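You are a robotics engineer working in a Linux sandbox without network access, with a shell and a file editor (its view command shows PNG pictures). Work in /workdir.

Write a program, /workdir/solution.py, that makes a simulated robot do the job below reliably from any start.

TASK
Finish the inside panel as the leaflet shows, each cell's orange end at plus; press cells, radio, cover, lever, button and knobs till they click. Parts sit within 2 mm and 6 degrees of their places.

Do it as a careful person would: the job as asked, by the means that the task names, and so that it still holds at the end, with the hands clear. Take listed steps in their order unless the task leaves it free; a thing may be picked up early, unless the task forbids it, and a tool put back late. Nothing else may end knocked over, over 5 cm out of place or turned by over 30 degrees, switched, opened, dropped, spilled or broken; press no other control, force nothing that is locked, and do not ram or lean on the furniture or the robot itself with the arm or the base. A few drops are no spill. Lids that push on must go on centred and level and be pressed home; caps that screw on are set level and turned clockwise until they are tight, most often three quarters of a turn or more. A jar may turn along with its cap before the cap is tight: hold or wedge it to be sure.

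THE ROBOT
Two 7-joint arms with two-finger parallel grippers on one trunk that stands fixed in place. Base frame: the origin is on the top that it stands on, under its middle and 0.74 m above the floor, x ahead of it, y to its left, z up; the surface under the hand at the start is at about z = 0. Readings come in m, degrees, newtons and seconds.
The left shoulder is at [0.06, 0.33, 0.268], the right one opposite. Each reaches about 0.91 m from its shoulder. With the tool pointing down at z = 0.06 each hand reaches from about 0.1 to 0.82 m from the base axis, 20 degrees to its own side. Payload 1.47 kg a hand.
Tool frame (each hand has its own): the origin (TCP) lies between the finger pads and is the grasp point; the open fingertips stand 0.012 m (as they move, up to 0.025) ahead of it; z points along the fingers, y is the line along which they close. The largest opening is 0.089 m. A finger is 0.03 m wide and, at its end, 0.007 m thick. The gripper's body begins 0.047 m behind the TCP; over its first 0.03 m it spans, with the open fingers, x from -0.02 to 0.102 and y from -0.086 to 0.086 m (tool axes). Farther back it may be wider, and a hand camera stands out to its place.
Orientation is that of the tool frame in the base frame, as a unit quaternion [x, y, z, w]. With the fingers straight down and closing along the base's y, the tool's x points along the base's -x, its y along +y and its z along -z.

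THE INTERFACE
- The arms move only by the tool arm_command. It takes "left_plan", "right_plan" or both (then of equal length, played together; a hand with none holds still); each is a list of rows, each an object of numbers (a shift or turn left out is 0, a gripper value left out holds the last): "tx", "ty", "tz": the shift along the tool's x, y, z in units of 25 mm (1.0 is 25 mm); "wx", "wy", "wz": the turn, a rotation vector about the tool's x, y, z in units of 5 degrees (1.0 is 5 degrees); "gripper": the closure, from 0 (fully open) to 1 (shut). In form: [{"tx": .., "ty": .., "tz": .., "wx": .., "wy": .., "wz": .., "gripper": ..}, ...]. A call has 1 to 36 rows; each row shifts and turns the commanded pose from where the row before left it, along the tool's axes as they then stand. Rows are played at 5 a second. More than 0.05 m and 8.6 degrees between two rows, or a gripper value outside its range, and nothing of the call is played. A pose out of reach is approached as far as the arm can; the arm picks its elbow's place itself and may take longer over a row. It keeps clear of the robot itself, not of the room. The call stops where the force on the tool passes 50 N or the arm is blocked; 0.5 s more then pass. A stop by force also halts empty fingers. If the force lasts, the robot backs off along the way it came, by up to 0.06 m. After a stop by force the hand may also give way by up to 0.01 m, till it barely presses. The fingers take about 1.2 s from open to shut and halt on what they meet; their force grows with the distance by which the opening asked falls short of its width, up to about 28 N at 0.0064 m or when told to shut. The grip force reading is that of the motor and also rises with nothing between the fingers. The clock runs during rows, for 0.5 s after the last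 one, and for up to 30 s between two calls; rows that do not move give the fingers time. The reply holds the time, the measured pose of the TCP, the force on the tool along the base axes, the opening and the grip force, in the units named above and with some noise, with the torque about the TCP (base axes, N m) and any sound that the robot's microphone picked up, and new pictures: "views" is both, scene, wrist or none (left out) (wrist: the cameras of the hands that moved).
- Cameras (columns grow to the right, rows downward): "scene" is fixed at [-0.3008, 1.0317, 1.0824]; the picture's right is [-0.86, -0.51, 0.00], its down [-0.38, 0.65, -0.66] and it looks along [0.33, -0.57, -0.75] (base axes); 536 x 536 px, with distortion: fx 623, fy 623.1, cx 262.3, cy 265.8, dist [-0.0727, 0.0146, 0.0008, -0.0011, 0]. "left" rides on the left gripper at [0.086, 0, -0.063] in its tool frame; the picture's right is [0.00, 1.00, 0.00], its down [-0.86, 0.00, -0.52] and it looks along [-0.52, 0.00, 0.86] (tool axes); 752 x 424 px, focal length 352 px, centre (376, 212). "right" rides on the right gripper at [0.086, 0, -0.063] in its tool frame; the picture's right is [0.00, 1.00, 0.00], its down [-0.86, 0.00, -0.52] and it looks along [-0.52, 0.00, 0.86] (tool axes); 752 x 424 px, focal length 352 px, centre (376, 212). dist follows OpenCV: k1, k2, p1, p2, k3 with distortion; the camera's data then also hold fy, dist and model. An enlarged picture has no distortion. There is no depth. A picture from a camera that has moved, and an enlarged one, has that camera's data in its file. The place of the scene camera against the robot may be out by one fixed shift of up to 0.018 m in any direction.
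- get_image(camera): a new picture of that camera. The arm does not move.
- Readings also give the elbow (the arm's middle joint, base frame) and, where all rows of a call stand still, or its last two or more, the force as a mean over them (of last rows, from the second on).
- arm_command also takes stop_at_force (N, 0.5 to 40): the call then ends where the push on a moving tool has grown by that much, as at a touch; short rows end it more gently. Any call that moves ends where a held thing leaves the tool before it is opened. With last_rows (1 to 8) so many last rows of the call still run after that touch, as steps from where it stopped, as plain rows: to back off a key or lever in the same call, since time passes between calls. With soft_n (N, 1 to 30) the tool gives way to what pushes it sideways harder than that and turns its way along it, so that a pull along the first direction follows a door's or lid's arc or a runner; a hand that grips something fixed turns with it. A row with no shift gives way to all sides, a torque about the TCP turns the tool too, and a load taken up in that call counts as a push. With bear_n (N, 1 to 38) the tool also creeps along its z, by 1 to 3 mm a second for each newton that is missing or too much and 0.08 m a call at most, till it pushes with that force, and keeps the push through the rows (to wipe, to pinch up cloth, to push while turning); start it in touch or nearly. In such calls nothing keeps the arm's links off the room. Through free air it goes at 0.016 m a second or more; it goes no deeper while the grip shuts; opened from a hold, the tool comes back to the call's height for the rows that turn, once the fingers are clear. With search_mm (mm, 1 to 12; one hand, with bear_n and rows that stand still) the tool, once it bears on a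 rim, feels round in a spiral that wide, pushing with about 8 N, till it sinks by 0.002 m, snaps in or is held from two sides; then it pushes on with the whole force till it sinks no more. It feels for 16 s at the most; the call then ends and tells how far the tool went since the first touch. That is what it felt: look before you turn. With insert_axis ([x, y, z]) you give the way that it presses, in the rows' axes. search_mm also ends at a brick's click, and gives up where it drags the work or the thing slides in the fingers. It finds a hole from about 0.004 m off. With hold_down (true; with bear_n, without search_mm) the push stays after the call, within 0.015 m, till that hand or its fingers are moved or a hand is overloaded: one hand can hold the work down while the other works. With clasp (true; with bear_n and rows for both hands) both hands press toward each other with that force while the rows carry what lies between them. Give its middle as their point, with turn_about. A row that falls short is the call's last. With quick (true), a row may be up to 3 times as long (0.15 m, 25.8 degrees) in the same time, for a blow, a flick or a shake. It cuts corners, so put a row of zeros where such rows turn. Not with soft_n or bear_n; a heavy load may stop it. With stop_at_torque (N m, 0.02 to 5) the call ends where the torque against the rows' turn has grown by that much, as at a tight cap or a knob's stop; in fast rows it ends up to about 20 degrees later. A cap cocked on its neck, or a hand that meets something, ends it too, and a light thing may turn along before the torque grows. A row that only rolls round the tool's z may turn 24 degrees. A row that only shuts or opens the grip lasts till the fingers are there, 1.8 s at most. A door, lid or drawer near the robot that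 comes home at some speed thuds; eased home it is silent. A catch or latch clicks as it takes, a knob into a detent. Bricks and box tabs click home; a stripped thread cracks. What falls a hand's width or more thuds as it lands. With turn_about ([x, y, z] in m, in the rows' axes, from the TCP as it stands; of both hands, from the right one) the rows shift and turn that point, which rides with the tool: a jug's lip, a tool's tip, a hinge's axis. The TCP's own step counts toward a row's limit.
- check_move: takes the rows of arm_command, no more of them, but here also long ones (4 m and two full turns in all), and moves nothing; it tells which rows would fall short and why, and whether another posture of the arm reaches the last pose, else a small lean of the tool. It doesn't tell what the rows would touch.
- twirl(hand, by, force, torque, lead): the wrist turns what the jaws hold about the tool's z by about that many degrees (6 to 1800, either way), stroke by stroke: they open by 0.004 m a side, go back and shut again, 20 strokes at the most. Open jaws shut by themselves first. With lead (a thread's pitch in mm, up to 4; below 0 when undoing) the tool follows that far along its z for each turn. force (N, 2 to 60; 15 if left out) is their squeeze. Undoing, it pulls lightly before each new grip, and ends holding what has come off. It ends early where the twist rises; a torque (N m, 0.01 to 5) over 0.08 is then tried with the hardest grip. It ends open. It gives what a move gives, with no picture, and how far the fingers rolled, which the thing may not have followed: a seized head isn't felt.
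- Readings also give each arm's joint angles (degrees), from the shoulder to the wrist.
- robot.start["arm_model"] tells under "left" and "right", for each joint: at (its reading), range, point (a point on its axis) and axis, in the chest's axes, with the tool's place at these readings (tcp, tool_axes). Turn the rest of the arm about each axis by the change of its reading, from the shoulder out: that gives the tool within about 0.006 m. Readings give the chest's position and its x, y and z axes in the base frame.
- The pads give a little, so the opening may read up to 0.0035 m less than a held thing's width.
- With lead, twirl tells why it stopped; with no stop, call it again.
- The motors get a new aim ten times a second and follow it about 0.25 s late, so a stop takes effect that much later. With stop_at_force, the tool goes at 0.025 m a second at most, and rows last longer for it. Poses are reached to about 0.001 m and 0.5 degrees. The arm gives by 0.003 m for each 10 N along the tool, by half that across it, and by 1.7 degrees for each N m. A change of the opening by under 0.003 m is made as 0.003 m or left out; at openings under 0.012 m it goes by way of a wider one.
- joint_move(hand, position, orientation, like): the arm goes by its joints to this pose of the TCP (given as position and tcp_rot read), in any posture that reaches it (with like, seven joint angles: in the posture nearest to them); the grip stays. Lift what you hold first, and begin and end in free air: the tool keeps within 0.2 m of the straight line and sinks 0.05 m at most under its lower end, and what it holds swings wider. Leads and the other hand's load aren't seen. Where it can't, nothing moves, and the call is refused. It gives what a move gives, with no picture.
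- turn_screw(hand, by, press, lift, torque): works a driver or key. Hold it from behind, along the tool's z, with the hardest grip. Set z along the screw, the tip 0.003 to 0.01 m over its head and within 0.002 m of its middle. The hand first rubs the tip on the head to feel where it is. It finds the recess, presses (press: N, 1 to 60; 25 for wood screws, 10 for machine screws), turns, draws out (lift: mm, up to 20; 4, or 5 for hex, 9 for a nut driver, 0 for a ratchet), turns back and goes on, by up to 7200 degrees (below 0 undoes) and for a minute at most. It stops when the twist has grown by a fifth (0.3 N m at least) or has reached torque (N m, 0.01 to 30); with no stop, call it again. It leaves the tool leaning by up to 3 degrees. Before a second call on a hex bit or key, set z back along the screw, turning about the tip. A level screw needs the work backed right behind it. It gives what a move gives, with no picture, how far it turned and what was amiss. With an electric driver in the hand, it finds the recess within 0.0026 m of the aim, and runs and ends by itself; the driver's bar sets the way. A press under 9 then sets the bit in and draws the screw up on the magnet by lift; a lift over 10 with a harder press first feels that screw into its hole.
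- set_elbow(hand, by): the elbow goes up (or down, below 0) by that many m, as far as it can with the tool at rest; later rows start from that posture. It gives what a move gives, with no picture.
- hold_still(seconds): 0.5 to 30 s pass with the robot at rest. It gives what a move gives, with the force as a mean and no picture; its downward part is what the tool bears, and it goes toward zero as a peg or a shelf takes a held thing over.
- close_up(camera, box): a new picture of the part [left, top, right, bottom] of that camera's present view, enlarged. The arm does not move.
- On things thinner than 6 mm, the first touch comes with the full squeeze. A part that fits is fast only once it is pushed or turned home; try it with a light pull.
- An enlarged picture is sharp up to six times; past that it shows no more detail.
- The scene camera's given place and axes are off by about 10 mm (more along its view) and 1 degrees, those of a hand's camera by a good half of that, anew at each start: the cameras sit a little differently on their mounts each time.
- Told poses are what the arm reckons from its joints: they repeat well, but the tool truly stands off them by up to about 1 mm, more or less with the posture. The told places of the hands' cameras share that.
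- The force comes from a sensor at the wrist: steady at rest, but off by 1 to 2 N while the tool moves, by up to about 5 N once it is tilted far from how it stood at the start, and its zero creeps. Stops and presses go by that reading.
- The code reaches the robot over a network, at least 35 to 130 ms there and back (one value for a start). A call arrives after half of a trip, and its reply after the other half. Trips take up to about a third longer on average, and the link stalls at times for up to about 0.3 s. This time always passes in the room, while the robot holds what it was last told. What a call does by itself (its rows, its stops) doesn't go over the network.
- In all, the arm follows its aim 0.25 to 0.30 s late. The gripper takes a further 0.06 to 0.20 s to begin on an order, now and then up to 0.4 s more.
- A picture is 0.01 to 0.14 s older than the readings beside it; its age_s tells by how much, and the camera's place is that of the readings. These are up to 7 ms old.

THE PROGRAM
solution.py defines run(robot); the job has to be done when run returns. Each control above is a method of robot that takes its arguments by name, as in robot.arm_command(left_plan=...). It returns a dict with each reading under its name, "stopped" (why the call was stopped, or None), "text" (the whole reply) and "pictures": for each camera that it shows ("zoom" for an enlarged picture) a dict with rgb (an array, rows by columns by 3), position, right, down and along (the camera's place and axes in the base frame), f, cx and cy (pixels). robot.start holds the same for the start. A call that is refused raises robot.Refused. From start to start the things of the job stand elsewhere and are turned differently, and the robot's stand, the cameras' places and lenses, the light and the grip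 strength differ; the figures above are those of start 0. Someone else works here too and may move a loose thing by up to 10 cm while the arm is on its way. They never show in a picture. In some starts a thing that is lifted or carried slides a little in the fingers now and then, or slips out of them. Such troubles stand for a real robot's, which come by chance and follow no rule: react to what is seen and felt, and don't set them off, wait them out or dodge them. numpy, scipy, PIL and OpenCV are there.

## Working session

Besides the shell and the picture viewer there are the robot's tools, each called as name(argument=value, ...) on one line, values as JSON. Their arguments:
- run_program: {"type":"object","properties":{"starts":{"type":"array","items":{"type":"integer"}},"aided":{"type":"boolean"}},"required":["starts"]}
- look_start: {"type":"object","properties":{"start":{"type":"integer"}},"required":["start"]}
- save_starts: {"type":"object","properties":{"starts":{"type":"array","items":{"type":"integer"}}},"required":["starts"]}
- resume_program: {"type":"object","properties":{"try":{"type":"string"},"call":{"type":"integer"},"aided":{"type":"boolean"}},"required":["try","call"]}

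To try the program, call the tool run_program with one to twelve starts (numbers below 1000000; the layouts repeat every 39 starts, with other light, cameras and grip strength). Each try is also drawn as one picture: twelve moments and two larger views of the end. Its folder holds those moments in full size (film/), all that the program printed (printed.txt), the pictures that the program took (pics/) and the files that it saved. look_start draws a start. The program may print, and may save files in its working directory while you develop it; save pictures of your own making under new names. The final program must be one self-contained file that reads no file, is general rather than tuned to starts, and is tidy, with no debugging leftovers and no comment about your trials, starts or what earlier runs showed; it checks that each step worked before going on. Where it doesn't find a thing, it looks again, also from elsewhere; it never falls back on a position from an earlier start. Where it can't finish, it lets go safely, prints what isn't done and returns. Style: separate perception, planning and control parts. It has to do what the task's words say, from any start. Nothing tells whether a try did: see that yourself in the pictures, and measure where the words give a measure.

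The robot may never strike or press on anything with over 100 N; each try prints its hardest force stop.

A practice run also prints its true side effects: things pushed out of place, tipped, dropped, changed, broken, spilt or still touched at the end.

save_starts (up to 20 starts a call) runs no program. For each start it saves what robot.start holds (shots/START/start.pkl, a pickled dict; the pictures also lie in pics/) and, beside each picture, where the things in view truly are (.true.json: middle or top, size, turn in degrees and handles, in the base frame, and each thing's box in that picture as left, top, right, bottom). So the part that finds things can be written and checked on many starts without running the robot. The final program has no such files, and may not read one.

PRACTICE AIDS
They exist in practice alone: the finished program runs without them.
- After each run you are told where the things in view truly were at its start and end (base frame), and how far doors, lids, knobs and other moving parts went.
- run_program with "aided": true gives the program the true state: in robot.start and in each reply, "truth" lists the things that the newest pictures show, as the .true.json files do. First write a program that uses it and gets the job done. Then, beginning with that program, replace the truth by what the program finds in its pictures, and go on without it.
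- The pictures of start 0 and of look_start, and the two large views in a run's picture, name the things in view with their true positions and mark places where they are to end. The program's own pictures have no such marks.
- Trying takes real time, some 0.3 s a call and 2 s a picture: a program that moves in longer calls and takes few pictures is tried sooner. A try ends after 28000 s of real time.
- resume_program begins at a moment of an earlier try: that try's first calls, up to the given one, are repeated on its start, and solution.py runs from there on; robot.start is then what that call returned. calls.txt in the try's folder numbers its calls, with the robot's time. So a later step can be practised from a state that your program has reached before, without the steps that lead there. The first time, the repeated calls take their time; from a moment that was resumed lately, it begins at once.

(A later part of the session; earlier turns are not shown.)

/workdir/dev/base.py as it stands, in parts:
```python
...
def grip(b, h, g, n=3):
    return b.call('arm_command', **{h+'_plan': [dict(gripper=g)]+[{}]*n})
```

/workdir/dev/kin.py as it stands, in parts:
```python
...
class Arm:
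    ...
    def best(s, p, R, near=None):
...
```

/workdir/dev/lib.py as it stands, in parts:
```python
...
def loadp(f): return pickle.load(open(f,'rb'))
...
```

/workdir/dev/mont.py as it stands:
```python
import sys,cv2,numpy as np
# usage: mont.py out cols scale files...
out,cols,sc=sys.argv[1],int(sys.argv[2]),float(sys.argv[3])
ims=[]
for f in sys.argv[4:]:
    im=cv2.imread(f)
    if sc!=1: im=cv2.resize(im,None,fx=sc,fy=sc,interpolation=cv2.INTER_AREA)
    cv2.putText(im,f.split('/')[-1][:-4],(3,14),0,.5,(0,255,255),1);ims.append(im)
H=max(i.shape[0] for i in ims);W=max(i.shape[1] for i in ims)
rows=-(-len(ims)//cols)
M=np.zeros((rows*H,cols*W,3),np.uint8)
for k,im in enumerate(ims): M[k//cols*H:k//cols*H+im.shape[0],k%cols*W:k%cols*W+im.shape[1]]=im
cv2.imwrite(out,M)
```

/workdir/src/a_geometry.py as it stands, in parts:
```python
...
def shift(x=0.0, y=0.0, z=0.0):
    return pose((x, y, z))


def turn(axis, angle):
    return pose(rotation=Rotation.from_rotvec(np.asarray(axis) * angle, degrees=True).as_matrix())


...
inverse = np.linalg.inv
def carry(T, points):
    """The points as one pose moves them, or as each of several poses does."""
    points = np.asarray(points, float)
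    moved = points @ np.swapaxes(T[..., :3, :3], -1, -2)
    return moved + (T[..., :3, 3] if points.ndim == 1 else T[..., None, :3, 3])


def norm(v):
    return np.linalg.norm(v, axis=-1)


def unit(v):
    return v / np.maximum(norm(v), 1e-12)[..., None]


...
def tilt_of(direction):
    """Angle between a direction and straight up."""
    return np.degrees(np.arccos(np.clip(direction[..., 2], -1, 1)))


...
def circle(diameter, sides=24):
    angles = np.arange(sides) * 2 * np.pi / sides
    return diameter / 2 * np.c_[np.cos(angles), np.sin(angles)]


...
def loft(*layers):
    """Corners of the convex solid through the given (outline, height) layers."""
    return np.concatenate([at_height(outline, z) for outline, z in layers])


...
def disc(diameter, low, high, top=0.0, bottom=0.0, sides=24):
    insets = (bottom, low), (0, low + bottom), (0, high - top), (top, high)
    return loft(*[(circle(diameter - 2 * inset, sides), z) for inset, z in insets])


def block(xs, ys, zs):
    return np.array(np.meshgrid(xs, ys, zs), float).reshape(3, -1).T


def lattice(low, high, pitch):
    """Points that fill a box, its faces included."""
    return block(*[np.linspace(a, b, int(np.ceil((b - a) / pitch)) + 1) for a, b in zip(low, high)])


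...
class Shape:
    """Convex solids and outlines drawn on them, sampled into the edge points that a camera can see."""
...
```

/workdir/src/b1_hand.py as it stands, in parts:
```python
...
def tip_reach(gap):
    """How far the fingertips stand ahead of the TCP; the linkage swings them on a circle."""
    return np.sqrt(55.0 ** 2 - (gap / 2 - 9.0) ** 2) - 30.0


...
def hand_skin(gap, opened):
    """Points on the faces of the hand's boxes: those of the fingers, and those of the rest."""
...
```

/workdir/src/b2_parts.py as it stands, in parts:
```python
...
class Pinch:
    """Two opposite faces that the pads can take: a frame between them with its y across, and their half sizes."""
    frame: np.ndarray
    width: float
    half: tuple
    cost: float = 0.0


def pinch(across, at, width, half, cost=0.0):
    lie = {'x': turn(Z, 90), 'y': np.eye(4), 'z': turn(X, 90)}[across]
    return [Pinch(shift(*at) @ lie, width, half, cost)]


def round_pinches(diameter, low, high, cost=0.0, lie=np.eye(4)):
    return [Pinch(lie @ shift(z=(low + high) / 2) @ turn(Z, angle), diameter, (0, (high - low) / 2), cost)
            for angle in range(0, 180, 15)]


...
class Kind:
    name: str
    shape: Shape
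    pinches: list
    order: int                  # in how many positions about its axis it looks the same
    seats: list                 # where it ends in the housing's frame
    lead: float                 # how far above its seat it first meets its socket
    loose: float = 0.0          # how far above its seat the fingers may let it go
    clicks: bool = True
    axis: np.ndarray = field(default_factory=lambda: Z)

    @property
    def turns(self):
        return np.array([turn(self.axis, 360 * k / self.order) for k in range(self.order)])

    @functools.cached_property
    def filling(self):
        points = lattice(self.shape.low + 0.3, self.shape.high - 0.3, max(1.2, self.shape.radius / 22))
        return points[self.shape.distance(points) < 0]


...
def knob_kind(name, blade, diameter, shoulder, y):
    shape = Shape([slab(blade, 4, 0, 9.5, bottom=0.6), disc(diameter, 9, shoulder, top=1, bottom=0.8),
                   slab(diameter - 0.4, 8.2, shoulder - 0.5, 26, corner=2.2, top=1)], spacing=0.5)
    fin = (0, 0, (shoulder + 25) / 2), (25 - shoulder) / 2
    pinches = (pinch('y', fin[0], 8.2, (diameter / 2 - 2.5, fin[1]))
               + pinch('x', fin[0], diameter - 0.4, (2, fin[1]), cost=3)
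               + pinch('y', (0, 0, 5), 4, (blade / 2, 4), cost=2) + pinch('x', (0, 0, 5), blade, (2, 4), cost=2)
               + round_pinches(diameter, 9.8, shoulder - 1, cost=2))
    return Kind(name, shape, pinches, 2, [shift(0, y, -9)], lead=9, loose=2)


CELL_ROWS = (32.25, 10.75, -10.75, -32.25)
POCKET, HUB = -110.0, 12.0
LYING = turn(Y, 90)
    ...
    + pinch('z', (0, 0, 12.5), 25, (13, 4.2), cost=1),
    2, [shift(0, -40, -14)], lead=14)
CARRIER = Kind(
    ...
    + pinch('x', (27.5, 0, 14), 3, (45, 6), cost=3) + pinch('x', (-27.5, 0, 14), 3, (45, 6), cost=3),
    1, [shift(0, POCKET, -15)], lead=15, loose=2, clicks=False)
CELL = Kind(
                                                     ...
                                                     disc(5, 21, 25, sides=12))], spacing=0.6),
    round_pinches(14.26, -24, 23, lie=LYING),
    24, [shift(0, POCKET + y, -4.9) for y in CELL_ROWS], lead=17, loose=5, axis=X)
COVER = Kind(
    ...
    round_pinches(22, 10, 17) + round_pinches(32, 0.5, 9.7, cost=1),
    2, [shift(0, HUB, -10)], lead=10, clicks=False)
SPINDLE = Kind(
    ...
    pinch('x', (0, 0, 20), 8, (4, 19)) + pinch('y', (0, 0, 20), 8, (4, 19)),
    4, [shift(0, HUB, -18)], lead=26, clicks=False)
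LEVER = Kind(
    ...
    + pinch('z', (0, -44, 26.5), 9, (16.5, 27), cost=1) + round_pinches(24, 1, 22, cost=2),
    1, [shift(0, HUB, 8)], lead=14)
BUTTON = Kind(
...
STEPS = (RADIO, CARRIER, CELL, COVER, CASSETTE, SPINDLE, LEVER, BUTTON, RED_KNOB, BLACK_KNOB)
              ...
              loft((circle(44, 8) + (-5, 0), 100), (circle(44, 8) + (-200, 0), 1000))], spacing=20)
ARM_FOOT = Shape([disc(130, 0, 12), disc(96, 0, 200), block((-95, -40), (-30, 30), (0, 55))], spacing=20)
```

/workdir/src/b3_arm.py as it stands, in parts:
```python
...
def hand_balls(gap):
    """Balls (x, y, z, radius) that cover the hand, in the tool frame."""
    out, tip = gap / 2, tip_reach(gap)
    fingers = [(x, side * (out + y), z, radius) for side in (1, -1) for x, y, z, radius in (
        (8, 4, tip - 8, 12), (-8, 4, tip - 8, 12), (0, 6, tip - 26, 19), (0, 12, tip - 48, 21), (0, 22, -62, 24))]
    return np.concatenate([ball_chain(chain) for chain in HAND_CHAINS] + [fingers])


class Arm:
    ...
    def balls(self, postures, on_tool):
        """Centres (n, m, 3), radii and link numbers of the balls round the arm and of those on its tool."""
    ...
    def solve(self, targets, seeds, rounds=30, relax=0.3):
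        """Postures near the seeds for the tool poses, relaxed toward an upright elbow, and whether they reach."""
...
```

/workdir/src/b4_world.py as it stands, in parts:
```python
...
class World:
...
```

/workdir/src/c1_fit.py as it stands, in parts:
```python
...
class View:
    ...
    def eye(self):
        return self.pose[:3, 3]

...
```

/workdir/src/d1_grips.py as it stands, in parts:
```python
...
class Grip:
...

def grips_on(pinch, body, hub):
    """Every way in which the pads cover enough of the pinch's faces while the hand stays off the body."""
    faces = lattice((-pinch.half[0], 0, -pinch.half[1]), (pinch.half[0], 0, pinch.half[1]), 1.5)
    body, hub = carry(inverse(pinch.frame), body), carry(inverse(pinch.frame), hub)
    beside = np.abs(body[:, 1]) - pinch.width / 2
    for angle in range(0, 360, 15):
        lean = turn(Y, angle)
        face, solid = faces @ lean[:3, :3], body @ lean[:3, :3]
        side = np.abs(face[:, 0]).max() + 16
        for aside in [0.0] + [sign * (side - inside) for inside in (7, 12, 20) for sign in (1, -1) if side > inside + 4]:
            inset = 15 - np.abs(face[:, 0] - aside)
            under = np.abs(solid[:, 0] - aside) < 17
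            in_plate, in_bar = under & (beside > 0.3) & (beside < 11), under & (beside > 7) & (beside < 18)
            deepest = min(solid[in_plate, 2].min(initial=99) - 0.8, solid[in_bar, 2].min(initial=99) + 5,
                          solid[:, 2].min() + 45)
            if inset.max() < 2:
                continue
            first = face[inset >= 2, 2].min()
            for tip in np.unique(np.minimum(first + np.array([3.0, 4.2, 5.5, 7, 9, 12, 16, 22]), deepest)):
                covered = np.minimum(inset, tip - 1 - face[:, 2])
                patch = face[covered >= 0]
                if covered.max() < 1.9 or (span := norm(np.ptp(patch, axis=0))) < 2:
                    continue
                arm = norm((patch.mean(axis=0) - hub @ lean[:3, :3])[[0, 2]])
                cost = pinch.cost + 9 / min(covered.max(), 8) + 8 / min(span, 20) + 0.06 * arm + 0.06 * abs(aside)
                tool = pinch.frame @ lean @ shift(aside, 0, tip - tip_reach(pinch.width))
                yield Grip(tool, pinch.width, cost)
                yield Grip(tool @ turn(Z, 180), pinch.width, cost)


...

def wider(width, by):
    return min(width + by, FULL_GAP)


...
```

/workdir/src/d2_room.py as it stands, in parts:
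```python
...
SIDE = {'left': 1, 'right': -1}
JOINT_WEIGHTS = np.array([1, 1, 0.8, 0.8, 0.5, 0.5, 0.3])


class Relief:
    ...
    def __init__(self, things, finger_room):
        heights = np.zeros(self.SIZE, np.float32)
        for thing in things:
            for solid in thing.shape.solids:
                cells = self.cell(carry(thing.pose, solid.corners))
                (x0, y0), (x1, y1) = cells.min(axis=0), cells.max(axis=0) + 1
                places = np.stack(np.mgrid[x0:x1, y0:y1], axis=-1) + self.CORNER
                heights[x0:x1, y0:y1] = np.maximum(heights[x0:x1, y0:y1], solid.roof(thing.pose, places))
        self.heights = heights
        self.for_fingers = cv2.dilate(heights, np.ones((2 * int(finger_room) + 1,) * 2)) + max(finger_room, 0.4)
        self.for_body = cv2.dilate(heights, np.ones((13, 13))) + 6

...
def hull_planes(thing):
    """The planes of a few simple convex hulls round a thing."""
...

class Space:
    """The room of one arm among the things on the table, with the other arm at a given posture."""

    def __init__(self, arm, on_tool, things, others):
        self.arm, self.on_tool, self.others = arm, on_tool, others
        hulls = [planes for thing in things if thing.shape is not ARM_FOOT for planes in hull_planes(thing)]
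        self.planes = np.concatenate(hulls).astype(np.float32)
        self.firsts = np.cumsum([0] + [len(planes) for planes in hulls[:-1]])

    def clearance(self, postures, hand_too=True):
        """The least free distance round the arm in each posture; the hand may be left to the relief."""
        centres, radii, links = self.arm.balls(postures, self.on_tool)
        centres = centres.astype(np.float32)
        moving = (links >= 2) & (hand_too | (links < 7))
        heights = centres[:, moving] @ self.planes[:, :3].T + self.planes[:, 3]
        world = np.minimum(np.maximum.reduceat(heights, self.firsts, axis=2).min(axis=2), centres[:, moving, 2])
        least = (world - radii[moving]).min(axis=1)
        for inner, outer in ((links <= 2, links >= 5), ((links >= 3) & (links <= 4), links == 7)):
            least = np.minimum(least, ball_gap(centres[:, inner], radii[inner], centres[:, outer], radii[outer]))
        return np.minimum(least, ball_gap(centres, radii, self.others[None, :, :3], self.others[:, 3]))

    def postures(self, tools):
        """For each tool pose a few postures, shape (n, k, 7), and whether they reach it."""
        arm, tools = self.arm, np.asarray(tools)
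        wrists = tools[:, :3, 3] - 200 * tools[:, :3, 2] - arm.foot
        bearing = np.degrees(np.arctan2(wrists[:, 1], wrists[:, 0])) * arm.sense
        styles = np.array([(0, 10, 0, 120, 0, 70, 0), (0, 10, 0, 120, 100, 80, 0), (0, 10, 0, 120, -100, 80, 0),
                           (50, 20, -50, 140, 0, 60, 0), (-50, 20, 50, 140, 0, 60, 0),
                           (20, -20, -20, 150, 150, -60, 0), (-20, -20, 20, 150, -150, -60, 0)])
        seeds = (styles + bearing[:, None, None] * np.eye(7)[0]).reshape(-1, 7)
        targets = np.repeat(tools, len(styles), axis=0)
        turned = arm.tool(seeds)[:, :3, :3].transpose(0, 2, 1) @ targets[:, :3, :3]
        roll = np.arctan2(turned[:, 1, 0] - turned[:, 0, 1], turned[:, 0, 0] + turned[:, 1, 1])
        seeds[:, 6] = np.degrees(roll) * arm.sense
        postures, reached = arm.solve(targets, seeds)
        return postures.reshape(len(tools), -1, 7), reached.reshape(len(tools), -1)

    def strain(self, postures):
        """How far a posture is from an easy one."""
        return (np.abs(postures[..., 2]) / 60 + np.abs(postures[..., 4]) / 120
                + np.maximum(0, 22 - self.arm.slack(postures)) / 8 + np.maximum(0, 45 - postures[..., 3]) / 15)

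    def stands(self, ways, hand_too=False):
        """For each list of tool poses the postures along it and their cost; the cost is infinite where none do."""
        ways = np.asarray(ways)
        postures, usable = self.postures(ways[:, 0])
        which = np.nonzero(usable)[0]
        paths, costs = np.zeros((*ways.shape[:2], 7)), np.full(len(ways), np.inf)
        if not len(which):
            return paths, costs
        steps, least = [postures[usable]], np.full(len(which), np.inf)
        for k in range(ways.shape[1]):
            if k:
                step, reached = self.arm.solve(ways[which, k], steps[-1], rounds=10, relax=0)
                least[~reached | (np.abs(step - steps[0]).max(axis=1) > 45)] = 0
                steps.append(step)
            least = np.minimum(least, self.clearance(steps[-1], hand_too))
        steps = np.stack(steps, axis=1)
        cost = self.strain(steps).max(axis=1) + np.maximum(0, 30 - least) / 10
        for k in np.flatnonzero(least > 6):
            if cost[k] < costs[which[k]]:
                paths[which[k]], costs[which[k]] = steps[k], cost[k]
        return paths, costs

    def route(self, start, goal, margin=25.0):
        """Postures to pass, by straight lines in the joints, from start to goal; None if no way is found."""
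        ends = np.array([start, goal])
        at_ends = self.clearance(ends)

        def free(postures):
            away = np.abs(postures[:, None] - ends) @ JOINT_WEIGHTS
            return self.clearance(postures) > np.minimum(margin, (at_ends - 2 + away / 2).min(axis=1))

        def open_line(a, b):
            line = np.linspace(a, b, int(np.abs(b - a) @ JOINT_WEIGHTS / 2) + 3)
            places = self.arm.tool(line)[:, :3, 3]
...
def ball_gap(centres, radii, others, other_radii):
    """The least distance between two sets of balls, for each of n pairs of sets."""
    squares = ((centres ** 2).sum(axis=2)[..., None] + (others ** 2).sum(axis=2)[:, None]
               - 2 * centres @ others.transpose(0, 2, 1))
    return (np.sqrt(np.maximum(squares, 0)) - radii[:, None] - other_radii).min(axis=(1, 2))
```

```bash
cd /workdir; cat > dev/t_self2.py <<'E'
exec(open('/workdir/dev/lib.py').read());import re
W=World(loadp('shots/0/start.pkl'))
for r in loadp(sys.argv[1]):
    if r['k']<2 or 'meet' not in r['why']: continue
    T=r['T'];hb=hand_balls(r['gap']);c=carry(T,hb[:,:3]);foot=W.arms['left'].foot if r['kind']=='other' else np.zeros(3)
    tip=carry(T,(0,0,tip_reach(r['gap'])));d=unit((tip-foot)*[1,1,0])
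    sk=[carry(T,p) for p in hand_skin(r['gap'],r['gap'])];rr=[norm((p-foot)[:,:2]) for p in sk]
    D=norm((c-foot)[:,:2])-hb[:,3];i=D.argmin()
    print(r['kind'],f"gap {r['gap']:.0f} tilt {tilt_of(-T[:3,2]):2.0f} xr {T[:3,0]@d:+.1f} b {np.degrees(np.arctan2(d[1],d[0])):4.0f} tip r {norm((tip-foot)[:2]):3.0f} | fing {rr[0].min():3.0f} z{sk[0][rr[0].argmin(),2]:3.0f} rest {rr[1].min():3.0f} z{sk[1][rr[1].argmin(),2]:3.0f} | ball {D.min():3.0f} {hb[i].round()} {r['why'][19:]}")
E
python3 dev/t_self2.py runs/020_start0/recs.pkl | sort -k1,1 -k5,5n -k7,7n | awk 'NR%2==0' ; python3 dev/mont.py dev/m1.png 2 1 runs/020_start0/v0*.png
```

```text
mast gap 36 tilt  0 xr +1.0 b   35 tip r  71 | fing  57 z 53 rest  13 z119 | ball   1 [ -42.    0. -103.   28.] the robot's body
mast gap 36 tilt 15 xr -1.0 b   51 tip r  87 | fing  73 z 18 rest   2 z123 | ball   0 [ 92.   0. -82.  29.] the robot's body
mast gap 12 tilt 15 xr -0.9 b  -21 tip r  65 | fing  48 z 11 rest  13 z110 | ball   2 [ 92.   0. -82.  29.] the robot's body
mast gap 12 tilt 15 xr +1.0 b   42 tip r  64 | fing  48 z 16 rest  35 z131 | ball  29 [ -42.    0. -103.   28.] the robot's body
mast gap 36 tilt 15 xr +0.3 b   48 tip r  82 | fing  53 z 32 rest  42 z 99 | ball  44 [  2. -35. -72.  32.] the robot's body
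mast gap 12 tilt 30 xr -0.9 b   27 tip r 168 | fing 153 z 28 rest 111 z150 | ball 112 [ 92.   0. -82.  29.] the robot's body
mast gap 12 tilt 30 xr -0.9 b  -11 tip r  67 | fing  52 z 27 rest  28 z144 | ball  26 [ 92.   0. -82.  29.] the robot's body
mast gap 36 tilt 30 xr -0.9 b  -18 tip r  74 | fing  54 z 34 rest  62 z118 | ball  52 [ 8. 22. 16. 12.] the robot's body
mast gap 12 tilt 30 xr +0.8 b   25 tip r  61 | fing  45 z 18 rest  63 z132 | ball  44 [ -8. -10.  17.  12.] the robot's body
mast gap 12 tilt 30 xr -0.0 b   39 tip r 164 | fing 149 z 20 rest 151 z 95 | ball 146 [  2.  35. -72.  32.] the other arm
mast gap 36 tilt 30 xr +0.2 b   27 tip r  78 | fing  52 z 29 rest  55 z 97 | ball  49 [-8. 22. 16. 12.] the robot's body
mast gap 36 tilt 30 xr +0.9 b   -0 tip r  71 | fing  55 z 33 rest  70 z 71 | ball  53 [ -8. -22.  16.  12.] the robot's body
mast gap 36 tilt 30 xr +1.0 b   19 tip r  68 | fing  51 z 26 rest  48 z137 | ball  48 [ -8. -22.  16.  12.] the robot's body
mast gap 12 tilt 45 xr -0.7 b  -36 tip r  62 | fing  51 z 23 rest  49 z147 | ball  49 [  8. -10.  17.  12.] the robot's body
mast gap 12 tilt 45 xr +0.0 b  -36 tip r  63 | fing  54 z 25 rest  72 z 53 | ball  50 [  8. -10.  17.  12.] the robot's body
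mast gap 12 tilt 45 xr +0.9 b  -20 tip r  65 | fing  49 z 14 rest  70 z 51 | ball  48 [-8. 10. 17. 12.] the robot's body
mast gap 36 tilt 45 xr +0.7 b  -25 tip r  60 | fing  48 z 21 rest  75 z 49 | ball  47 [-8. 22. 16. 12.] the robot's body
mast gap 36 tilt 60 xr -0.5 b  -19 tip r  59 | fing  50 z 25 rest  79 z148 | ball  48 [ 8. 22. 16. 12.] the robot's body
mast gap 12 tilt 60 xr +0.5 b   38 tip r  63 | fing  54 z 35 rest  88 z 54 | ball  52 [ -8. -10.  17.  12.] the robot's body
mast gap 12 tilt 60 xr +0.5 b  -37 tip r  63 | fing  54 z 31 rest  84 z 58 | ball  52 [-8. 10. 17. 12.] the robot's body
mast gap 12 tilt 60 xr +0.7 b   49 tip r  62 | fing  51 z 25 rest  82 z 53 | ball  49 [-8. 10. 17. 12.] the robot's body
mast gap 36 tilt 60 xr +0.5 b   42 tip r  62 | fing  56 z 31 rest  88 z 50 | ball  54 [-8. 22. 16. 12.] the robot's body
other gap 12 tilt  0 xr -0.9 b  -89 tip r 169 | fing 149 z 58 rest  70 z143 | ball  66 [ 92.   0. -82.  29.] the other arm
other gap 12 tilt  0 xr +0.9 b  -79 tip r 175 | fing 155 z 47 rest 116 z152 | ball 111 [ -42.    0. -103.   28.] the other arm
other gap 12 tilt  0 xr +1.0 b  -79 tip r 178 | fing 161 z 58 rest 119 z163 | ball 108 [ -42.    0. -103.   28.] the other arm
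other gap 12 tilt  0 xr +1.0 b  -88 tip r 170 | fing 154 z 59 rest 112 z164 | ball 100 [ -42.    0. -103.   28.] the other arm
other gap 36 tilt  0 xr +0.1 b  -36 tip r 161 | fing 129 z 54 rest 100 z128 | ball  94 [  2. -35. -72.  32.] the other arm
other gap 36 tilt  0 xr +0.9 b  -89 tip r 173 | fing 149 z 60 rest 113 z164 | ball 107 [ -42.    0. -103.   28.] the robot's body
other gap 36 tilt  0 xr +1.0 b -103 tip r 152 | fing 133 z 53 rest  92 z157 | ball  83 [ -42.    0. -103.   28.] the other arm
other gap 12 tilt 15 xr +0.3 b  -41 tip r 123 | fing 103 z 21 rest  83 z 91 | ball  81 [  2.  35. -72.  32.] the other arm
other gap 12 tilt 15 xr +1.0 b  -68 tip r 121 | fing 105 z 13 rest  86 z129 | ball  78 [ -42.    0. -103.   28.] the other arm
other gap 12 tilt 15 xr +1.0 b  -87 tip r 105 | fing  89 z 21 rest  76 z135 | ball  68 [ -42.    0. -103.   28.] the other arm
other gap 36 tilt 15 xr +0.7 b  -66 tip r 124 | fing  96 z 27 rest  84 z137 | ball  88 [  2.  35. -72.  32.] the other arm
other gap 36 tilt 30 xr -0.9 b  -81 tip r  98 | fing  81 z 21 rest  56 z129 | ball  57 [ 92.   0. -82.  29.] the robot's body
other gap 36 tilt 30 xr -0.4 b  -93 tip r  92 | fing  67 z 22 rest  76 z 61 | ball  64 [  8. -22.  16.  12.] the robot's body
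other gap 12 tilt 30 xr +0.2 b  -27 tip r 107 | fing  90 z 23 rest  89 z 93 | ball  81 [  2. -35. -72.  32.] the robot's body
other gap 12 tilt 30 xr +0.8 b  -62 tip r  87 | fing  69 z 23 rest  78 z103 | ball  68 [ -8. -10.  17.  12.] the robot's body
other gap 12 tilt 30 xr +0.9 b  -66 tip r  86 | fing  71 z 28 rest  89 z142 | ball  70 [ -8. -10.  17.  12.] the robot's body
other gap 12 tilt 30 xr +0.9 b  -88 tip r  73 | fing  59 z 17 rest  64 z129 | ball  57 [-8. 10. 17. 12.] the robot's body
other gap 12 tilt 30 xr +1.0 b  -52 tip r  86 | fing  70 z 16 rest  71 z121 | ball  68 [ -8. -10.  17.  12.] the robot's body
other gap 36 tilt 30 xr +0.9 b  -18 tip r  91 | fing  78 z 26 rest  94 z140 | ball  77 [-8. 22. 16. 12.] the robot's body
other gap 36 tilt 30 xr +0.9 b  -73 tip r  84 | fing  69 z 33 rest  78 z139 | ball  67 [-8. 22. 16. 12.] the robot's body
other gap 36 tilt 30 xr -0.0 b  -27 tip r 108 | fing  82 z 39 rest  86 z105 | ball  80 [  0. -24.  -2.  19.] the robot's body
other gap 36 tilt 45 xr -0.6 b  -69 tip r  84 | fing  67 z 35 rest  69 z160 | ball  66 [  8. -22.  16.  12.] the robot's body
other gap 12 tilt 45 xr +0.0 b  -62 tip r  89 | fing  75 z 31 rest  87 z 98 | ball  72 [ -8. -10.  17.  12.] the robot's body
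other gap 12 tilt 45 xr +0.2 b  -28 tip r  93 | fing  82 z 27 rest 100 z 64 | ball  78 [ -8. -10.  17.  12.] the robot's body
other gap 12 tilt 45 xr +0.6 b  -58 tip r  77 | fing  62 z 19 rest  86 z 48 | ball  61 [ -8. -10.  17.  12.] the robot's body
other gap 12 tilt 45 xr +0.8 b  -51 tip r  83 | fing  70 z 18 rest  92 z 52 | ball  68 [ -8. -10.  17.  12.] the robot's body
other gap 36 tilt 45 xr +0.3 b  -30 tip r 101 | fing  81 z 38 rest 100 z 75 | ball  78 [ -8. -22.  16.  12.] the robot's body
other gap 36 tilt 45 xr +0.7 b  -37 tip r  75 | fing  65 z 13 rest  92 z 41 | ball  64 [-8. 22. 16. 12.] the robot's body
other gap 36 tilt 45 xr +0.7 b  -76 tip r  71 | fing  60 z 29 rest  87 z 56 | ball  59 [-8. 22. 16. 12.] the robot's body
other gap 36 tilt 45 xr +0.8 b  -73 tip r  73 | fing  61 z 17 rest  86 z 59 | ball  60 [ -8. -22.  16.  12.] the robot's body
other gap 12 tilt 60 xr -1.0 b -109 tip r  74 | fing  59 z 13 rest  72 z 50 | ball  56 [  8. -10.  17.  12.] the robot's body
other gap 36 tilt 60 xr -0.1 b  -21 tip r  95 | fing  80 z 29 rest 106 z 68 | ball  76 [ 8. 22. 16. 12.] the robot's body
other gap 12 tilt 60 xr +0.1 b  -52 tip r  86 | fing  77 z 31 rest 102 z 60 | ball  74 [-8. 10. 17. 12.] the robot's body
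other gap 12 tilt 60 xr +0.5 b  -39 tip r  85 | fing  78 z 27 rest 111 z 49 | ball  76 [-8. 10. 17. 12.] the robot's body
other gap 12 tilt 60 xr +0.6 b  -52 tip r  81 | fing  67 z 18 rest  90 z 49 | ball  65 [-8. 10. 17. 12.] the robot's body
other gap 36 tilt 60 xr +0.5 b  -18 tip r  72 | fing  66 z 22 rest  99 z 42 | ball  65 [ -8. -22.  16.  12.] the robot's body
```

View /workdir/dev/m1.png

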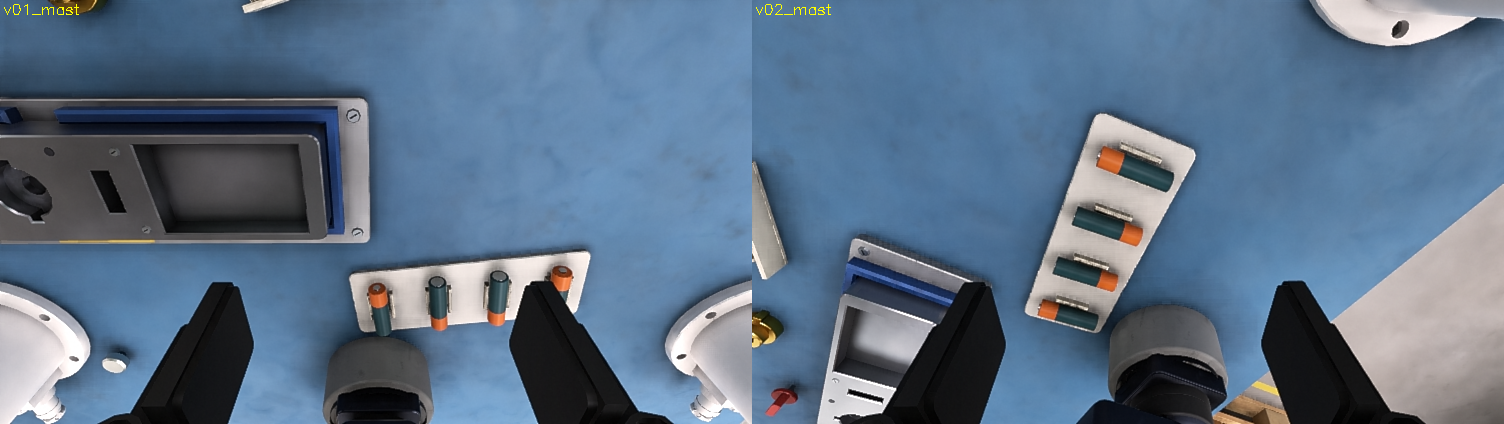

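```bash
cd /workdir
python3 dev/mont.py dev/m1.png 4 0.6 $(for n in 1 3 5 8 9 12 13 17 20 23 26 30; do echo shots/$n/pics/000_left.png shots/$n/pics/000_right.png; done)
```

```text
(no output)
```

View /workdir/dev/m1.png

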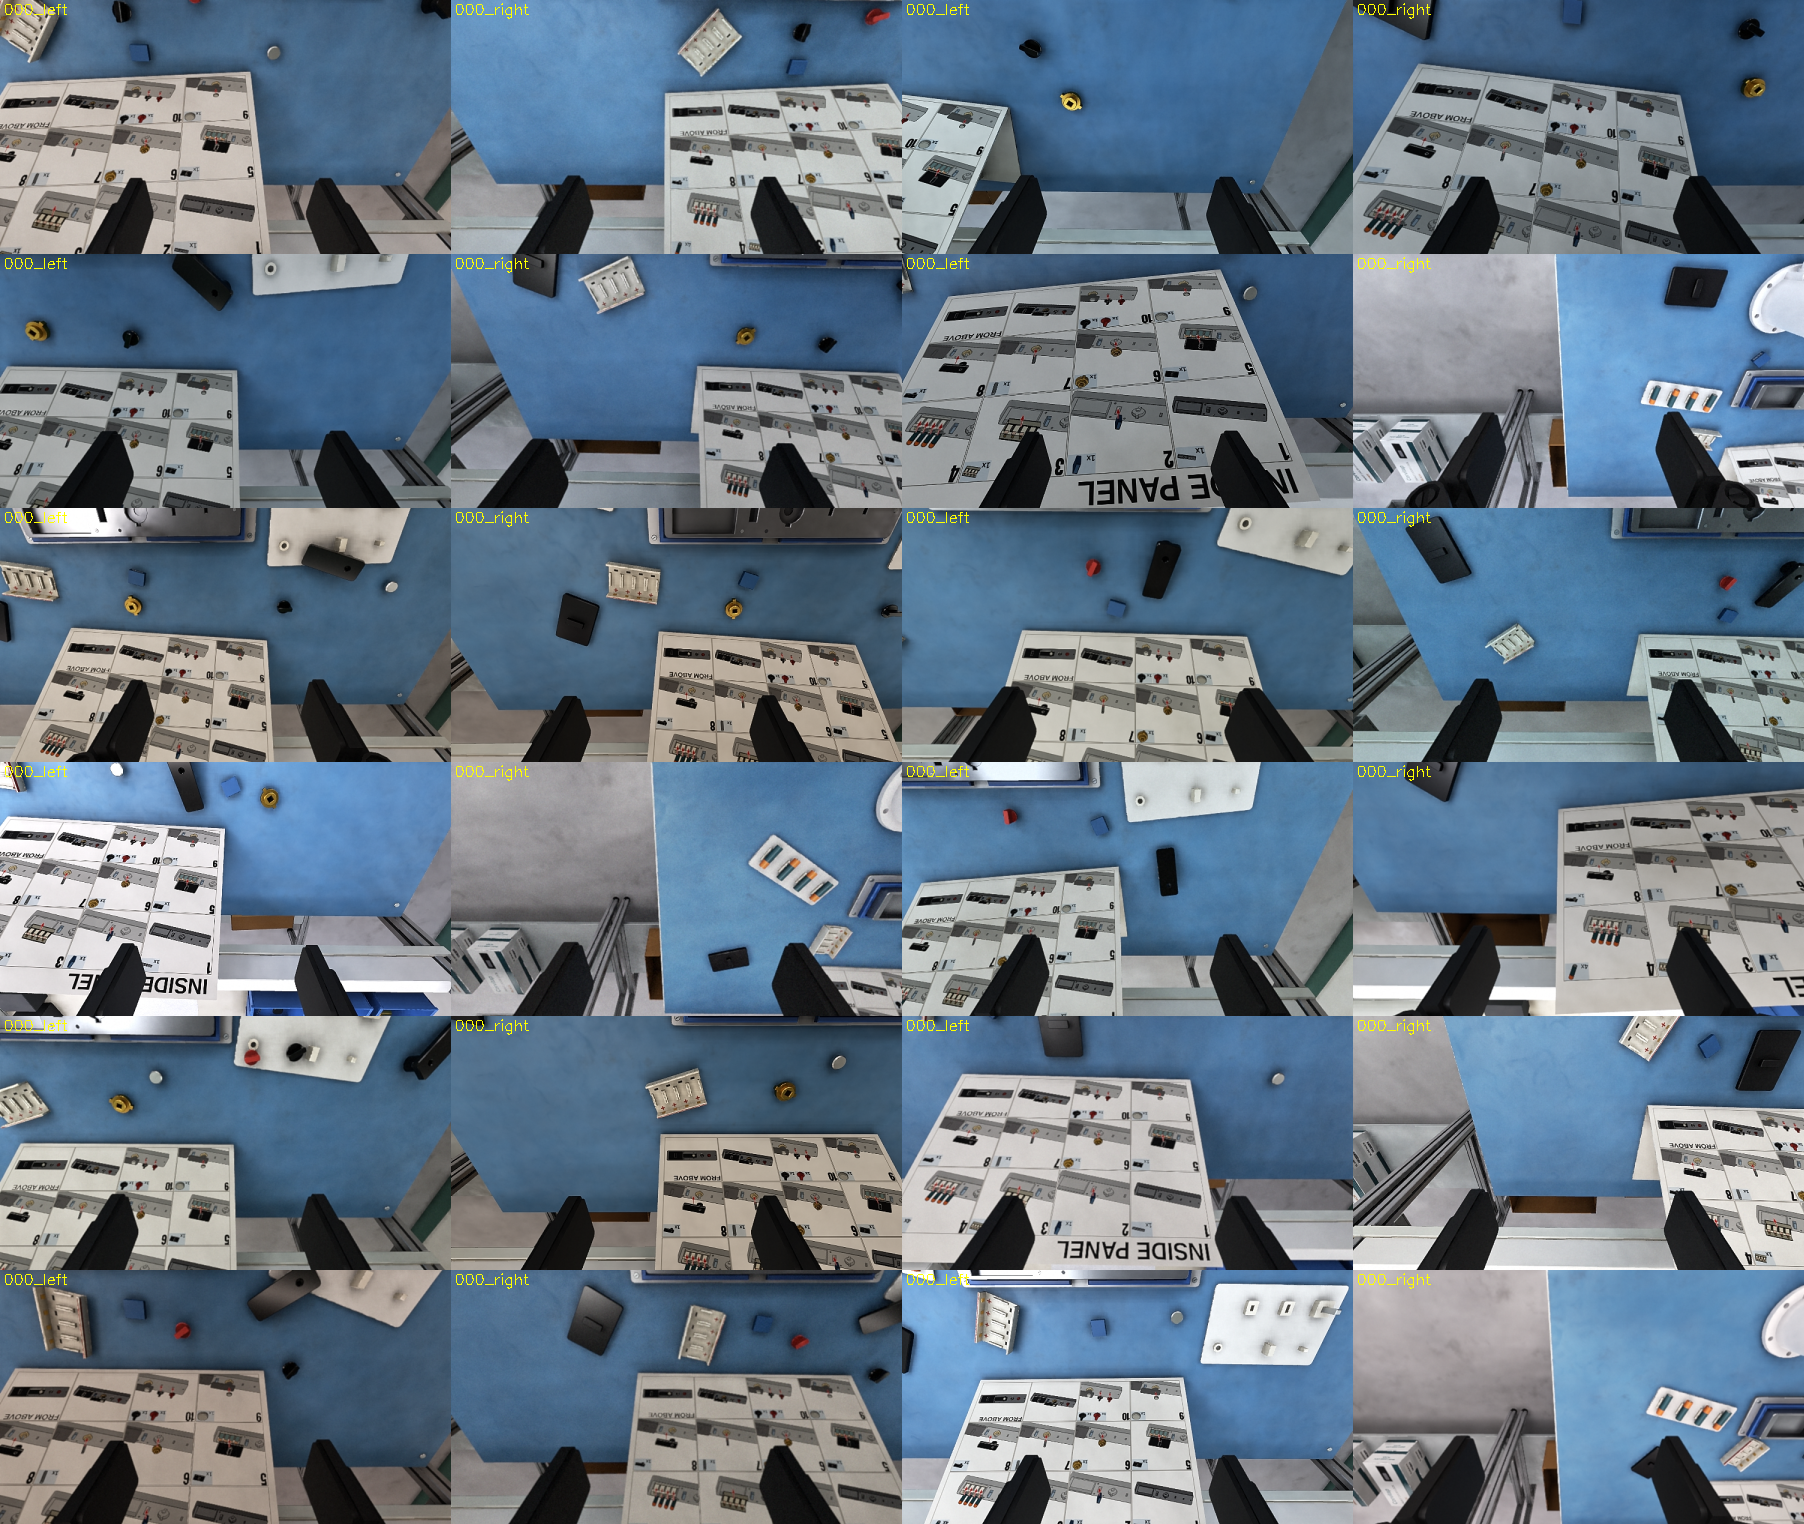

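```bash
cd /workdir
python3 - <<'E'
s=open('src/b2_parts.py').read()
s=s.replace("""    half: tuple
    cost: float = 0.0

""","""    half: tuple
    cost: float = 0.0
    leans: tuple = tuple(range(0, 360, 15))     # the directions from which the fingers may come

""",1)
s=s.replace("""def round_pinches(diameter, low, high, cost=0.0, lie=np.eye(4)):
    return [Pinch(lie @ shift(z=(low + high) / 2) @ turn(Z, angle), diameter, (0, (high - low) / 2), cost)
            for angle in range(0, 180, 15)]
""","""def round_pinches(diameter, low, high, cost=0.0):
    return [Pinch(shift(z=(low + high) / 2) @ turn(Z, angle), diameter, (0, (high - low) / 2), cost)
            for angle in range(0, 180, 15)]
""")
s=s.replace("""    loose: float = 0.0          # how far above its seat the fingers may let it go
    clicks: bool = True
""","""    loose: tuple = (0,)         # how far above its seat the fingers may let it go
    clicks: bool = True
    bite: float = 3.0           # how far the pads must reach onto its faces
""")
s=s.replace("lead=9, loose=2)","lead=9, loose=(0, 2))").replace("lead=15, loose=2, clicks=False","lead=15, loose=(0, 2, 4), clicks=False")
s=s.replace("""    round_pinches(14.26, -24, 23, lie=LYING),
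    24, [shift(0, POCKET + y, -4.9) for y in CELL_ROWS], lead=17, loose=5, axis=X)""","""    [Pinch(turn(X, roll), 14.26, (23.5, 0), abs(roll) / 15, tuple(range(135, 226, 5))) for roll in (0, 15, -15, 30, -30)],
    24, [shift(0, POCKET + y, -4.9) for y in CELL_ROWS], lead=17, loose=(7, 9, 11, 13), bite=1.2, axis=X)""")
s=s.replace("2, [shift(0, -40, -14)], lead=14)","2, [shift(0, -40, -15)], lead=15, loose=(0, 3))")
s=s.replace("4, [shift(0, HUB, -18)], lead=26, clicks=False)","4, [shift(0, HUB, -15)], lead=23, loose=(0, 4), clicks=False)")
s=s.replace("1, [shift(0, HUB, 8)], lead=14)","1, [shift(0, HUB, 8)], lead=17)")
s=s.replace("lead=10, clicks=False)","lead=10, loose=(0, 3), clicks=False)")
a=s.index("MAST = ");b=s.index("ARM_FOOT")
s=s[:a]+"""MAST = Shape([disc(102, 0, 55), block((-140, 35), (-35, 35), (50, 102)),
              loft((circle(44, 8) + (-5, 0), 100), (circle(44, 8) + (-200, 0), 1000))], spacing=20)
"""+s[b:]
open('src/b2_parts.py','w').write(s)

s=open('src/d1_grips.py').read()
a=s.index("def grips_on");b=s.index("def wider")
s=s[:a]+'''def grips_on(pinch, body, hub, bite):
    """Every way in which the pads cover enough of the pinch's faces while the hand stays off the body."""
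    faces = lattice((-pinch.half[0], 0, -pinch.half[1]), (pinch.half[0], 0, pinch.half[1]), 1.5)
    body, hub = carry(inverse(pinch.frame), body), carry(inverse(pinch.frame), hub)
    beside = np.abs(body[:, 1]) - pinch.width / 2
    for angle in pinch.leans:
        lean = turn(Y, angle)
        face, solid = faces @ lean[:3, :3], body @ lean[:3, :3]
        side = np.abs(face[:, 0]).max() + 16
        asides = [sign * (side - inside) for inside in (7, 12, 20, 32) for sign in (1, -1) if side > inside + 4]
        for aside in [0.0] + asides:
            inset = 15 - np.abs(face[:, 0] - aside)
            under = np.abs(solid[:, 0] - aside) < 17
            in_plate, in_bar = under & (beside > 0.3) & (beside < 11), under & (beside > 7) & (beside < 18)
            deepest = min(solid[in_plate, 2].min(initial=99) - 0.8, solid[in_bar, 2].min(initial=99) + 5,
                          solid[:, 2].min() + 45)
            if inset.max() < 2:
                continue
            first = face[inset >= 2, 2].min()
            for tip in np.unique(np.minimum(first + bite + np.array([0, 1.2, 2.5, 4, 6, 9, 13, 19]), deepest)):
                covered = np.minimum(inset + 1, tip - face[:, 2])
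                patch = face[covered >= 0.25 * bite]
                if covered.max() < bite - 0.1 or (span := norm(np.ptp(patch, axis=0))) < 2:
                    continue
                arm = norm((patch.mean(axis=0) - hub @ lean[:3, :3])[[0, 2]])
                cost = 4 * bite / min(covered.max(), 3 * bite) + 8 / min(span, 20) + 0.06 * (arm + abs(aside))
                tool = pinch.frame @ lean @ shift(aside, 0, tip - tip_reach(pinch.width))
                yield Grip(tool, pinch.width, pinch.cost + cost)
                yield Grip(tool @ turn(Z, 180), pinch.width, pinch.cost + cost)


@functools.cache
def grips_of(kind):
    body = np.r_[kind.filling, kind.shape.points[::3]]
    hub = kind.filling.mean(axis=0) * (kind.axis @ Z, kind.axis @ Z, 1) * (kind.axis @ Z)
    hub = kind.axis * (kind.filling.mean(axis=0) @ kind.axis)
    grips = (grip for pinch in kind.pinches for grip in grips_on(pinch, body, hub, kind.bite))
    return sorted(grips, key=lambda grip: grip.cost)


'''.replace("    hub = kind.filling.mean(axis=0) * (kind.axis @ Z, kind.axis @ Z, 1) * (kind.axis @ Z)\n","")+s[b:]
open('src/d1_grips.py','w').write(s)

s=open('src/d2_room.py').read()
s=s.replace("JOINT_WEIGHTS = np.array([1, 1, 0.8, 0.8, 0.5, 0.5, 0.3])\n","""JOINT_WEIGHTS = np.array([1, 1, 0.8, 0.8, 0.5, 0.5, 0.3])
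GUARD = np.array([14, 26, 32, 26, 26, 26, 26, 0])       # the room that the robot itself keeps round each link
""")
s=s.replace("np.ones((2 * int(finger_room) + 1,) * 2)) + max(finger_room, 0.4)","np.ones((2 * finger_room + 1,) * 2)) + 0.4")
a=s.index("class Space:");b=s.index("    def postures(")
s=s[:a]+'''class Space:
    """The room of one arm among the things on the table, for one or more postures of the other arm."""

    def __init__(self, arm, on_tool, things, others):
        self.arm, self.on_tool = arm, on_tool
        self.other_centres, radii, links = others
        self.other_radii = radii + GUARD[links]
        hulls = [planes for thing in things if thing.shape is not ARM_FOOT for planes in hull_planes(thing)]
        self.planes = np.concatenate(hulls).astype(np.float32)
        self.firsts = np.cumsum([0] + [len(planes) for planes in hulls[:-1]])

    def clearance(self, postures, hand_too=True):
        """The least free distance for each posture of the other arm and of this; the hand may be left to a relief."""
        centres, radii, links = self.arm.balls(postures, self.on_tool)
        centres = centres.astype(np.float32)
        moving, hand = (links >= 2) & (hand_too | (links < 7)), links == 7
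        heights = centres[:, moving] @ self.planes[:, :3].T + self.planes[:, 3]
        world = np.minimum(np.maximum.reduceat(heights, self.firsts, axis=2).min(axis=2), centres[:, moving, 2])
        least = (world - radii[moving]).min(axis=1)
        for inner, outer, guard in ((links <= 1, links >= 5, 0), (links <= 2, hand, 1), (np.isin(links, (3, 4)), hand, 0)):
            guarded = (radii + guard * GUARD[links])[inner]
            least = np.minimum(least, ball_gap(centres[:, inner], guarded, centres[:, outer], radii[outer]))
        return np.minimum(least, [ball_gap(centres, radii, other[None], self.other_radii) for other in self.other_centres])

'''+s[b:]
a=s.index("    def stands(");b=s.index("    def route(")
s=s[:a]+'''    def stands(self, ways, hand_too=False):
        """For each list of tool poses: the postures along it, their cost (infinite where none do), and which
        of the other arm's postures suits them best."""
        ways = np.asarray(ways)
        postures, usable = self.postures(ways[:, 0])
        which = np.nonzero(usable)[0]
        paths, costs, rests = np.zeros((*ways.shape[:2], 7)), np.full(len(ways), np.inf), np.zeros(len(ways), int)
        if not len(which):
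            return paths, costs, rests
        steps, least = [postures[usable]], np.full((len(self.other_centres), len(which)), np.inf)
        for k in range(ways.shape[1]):
            if k:
                step, reached = self.arm.solve(ways[which, k], steps[-1], rounds=10, relax=0)
                least[:, ~reached | (np.abs(step - steps[0]).max(axis=1) > 45)] = 0
                steps.append(step)
            least = np.minimum(least, self.clearance(steps[-1], hand_too))
        steps = np.stack(steps, axis=1)
        tight = np.where(least > 6, np.maximum(0, 30 - least) / 8 + np.arange(len(least))[:, None] / 4, np.inf)
        cost = self.strain(steps).max(axis=1) + tight.min(axis=0)
        for k in np.flatnonzero(cost < np.inf):
            if cost[k] < costs[which[k]]:
                paths[which[k]], costs[which[k]], rests[which[k]] = steps[k], cost[k], tight[:, k].argmin()
        return paths, costs, rests

'''+s[b:]
s=s.replace("at_ends = self.clearance(ends)","at_ends = self.clearance(ends)[0]").replace("return self.clearance(postures) > np","return self.clearance(postures)[0] > np")
open('src/d2_room.py','w').write(s)
E
cat > dev/t1.py <<'E'
exec(open('/workdir/dev/lib.py').read())
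W=World(loadp('shots/0/start.pkl'));A=W.arms['right'];print(A.limits,W.arms['left'].limits)
for q in([-85,-20,0,120,0,80,0],[-85,0,0,110,0,70,0],[-85,5,0,125,0,110,0],[-85,0,0,135,0,120,0],[-85,10,0,135,0,135,0],[-85,0,0,120,0,100,0]):
    T=A.tool(np.array(q,float));c,r,l=A.balls(np.array([q],float),hand_balls(88));print(q,T[:3,3],T[:3,2],'low',(c[0,l>4,2]-r[l>4]).min().round(),'far',(norm(c[0,:,:2]-A.foot[:2])+r).max().round())
for k in STEPS: t=time.time();print(k.name,len(grips_of(k)),round(grips_of(k)[0].cost,1),round(time.time()-t,1))
E
OMP_NUM_THREADS=1 python3 dev/t1.py
```

```text
[[-175.  175.]
 [-116.  118.]
 [-175.  175.]
 [  -3.  181.]
 [-175.  175.]
 [ -95.  178.]
 [-175.  175.]] [[-175.  175.]
 [-116.  118.]
 [-175.  175.]
 [  -3.  181.]
 [-175.  175.]
 [ -95.  178.]
 [-175.  175.]]
[-85, -20, 0, 120, 0, 80, 0] [  92.45 -704.35  331.29] [-0.  0. -1.] low 315.0 far 497.0
[-85, 0, 0, 110, 0, 70, 0] [ 101.25 -804.95  269.83] [-0.  0. -1.] low 253.0 far 598.0
[-85, 5, 0, 125, 0, 110, 0] [  78.35 -543.34  205.31] [-0.08  0.86 -0.5 ] low 138.0 far 463.0
[-85, 0, 0, 135, 0, 120, 0] [  71.07 -460.12  236.35] [-0.08  0.96 -0.26] low 140.0 far 403.0
[-85, 10, 0, 135, 0, 135, 0] [  68.94 -435.73  279.38] [-0.09  0.98  0.17] low 146.0 far 409.0
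[-85, 0, 0, 120, 0, 100, 0] [  84.73 -616.22  218.94] [-0.06  0.64 -0.77] low 194.0 far 483.0
radio 7680 1.8 0.2
carrier 5078 1.8 0.2
cell 12300 1.7 0.3
cover 3150 2.3 0.1
cassette 12722 3.3 0.5
spindle 5248 1.7 0.1
lever 12314 2.0 0.4
button 23544 2.8 0.6
privacy knob 25466 2.1 0.6
thumb knob 25414 2.1 0.6
```

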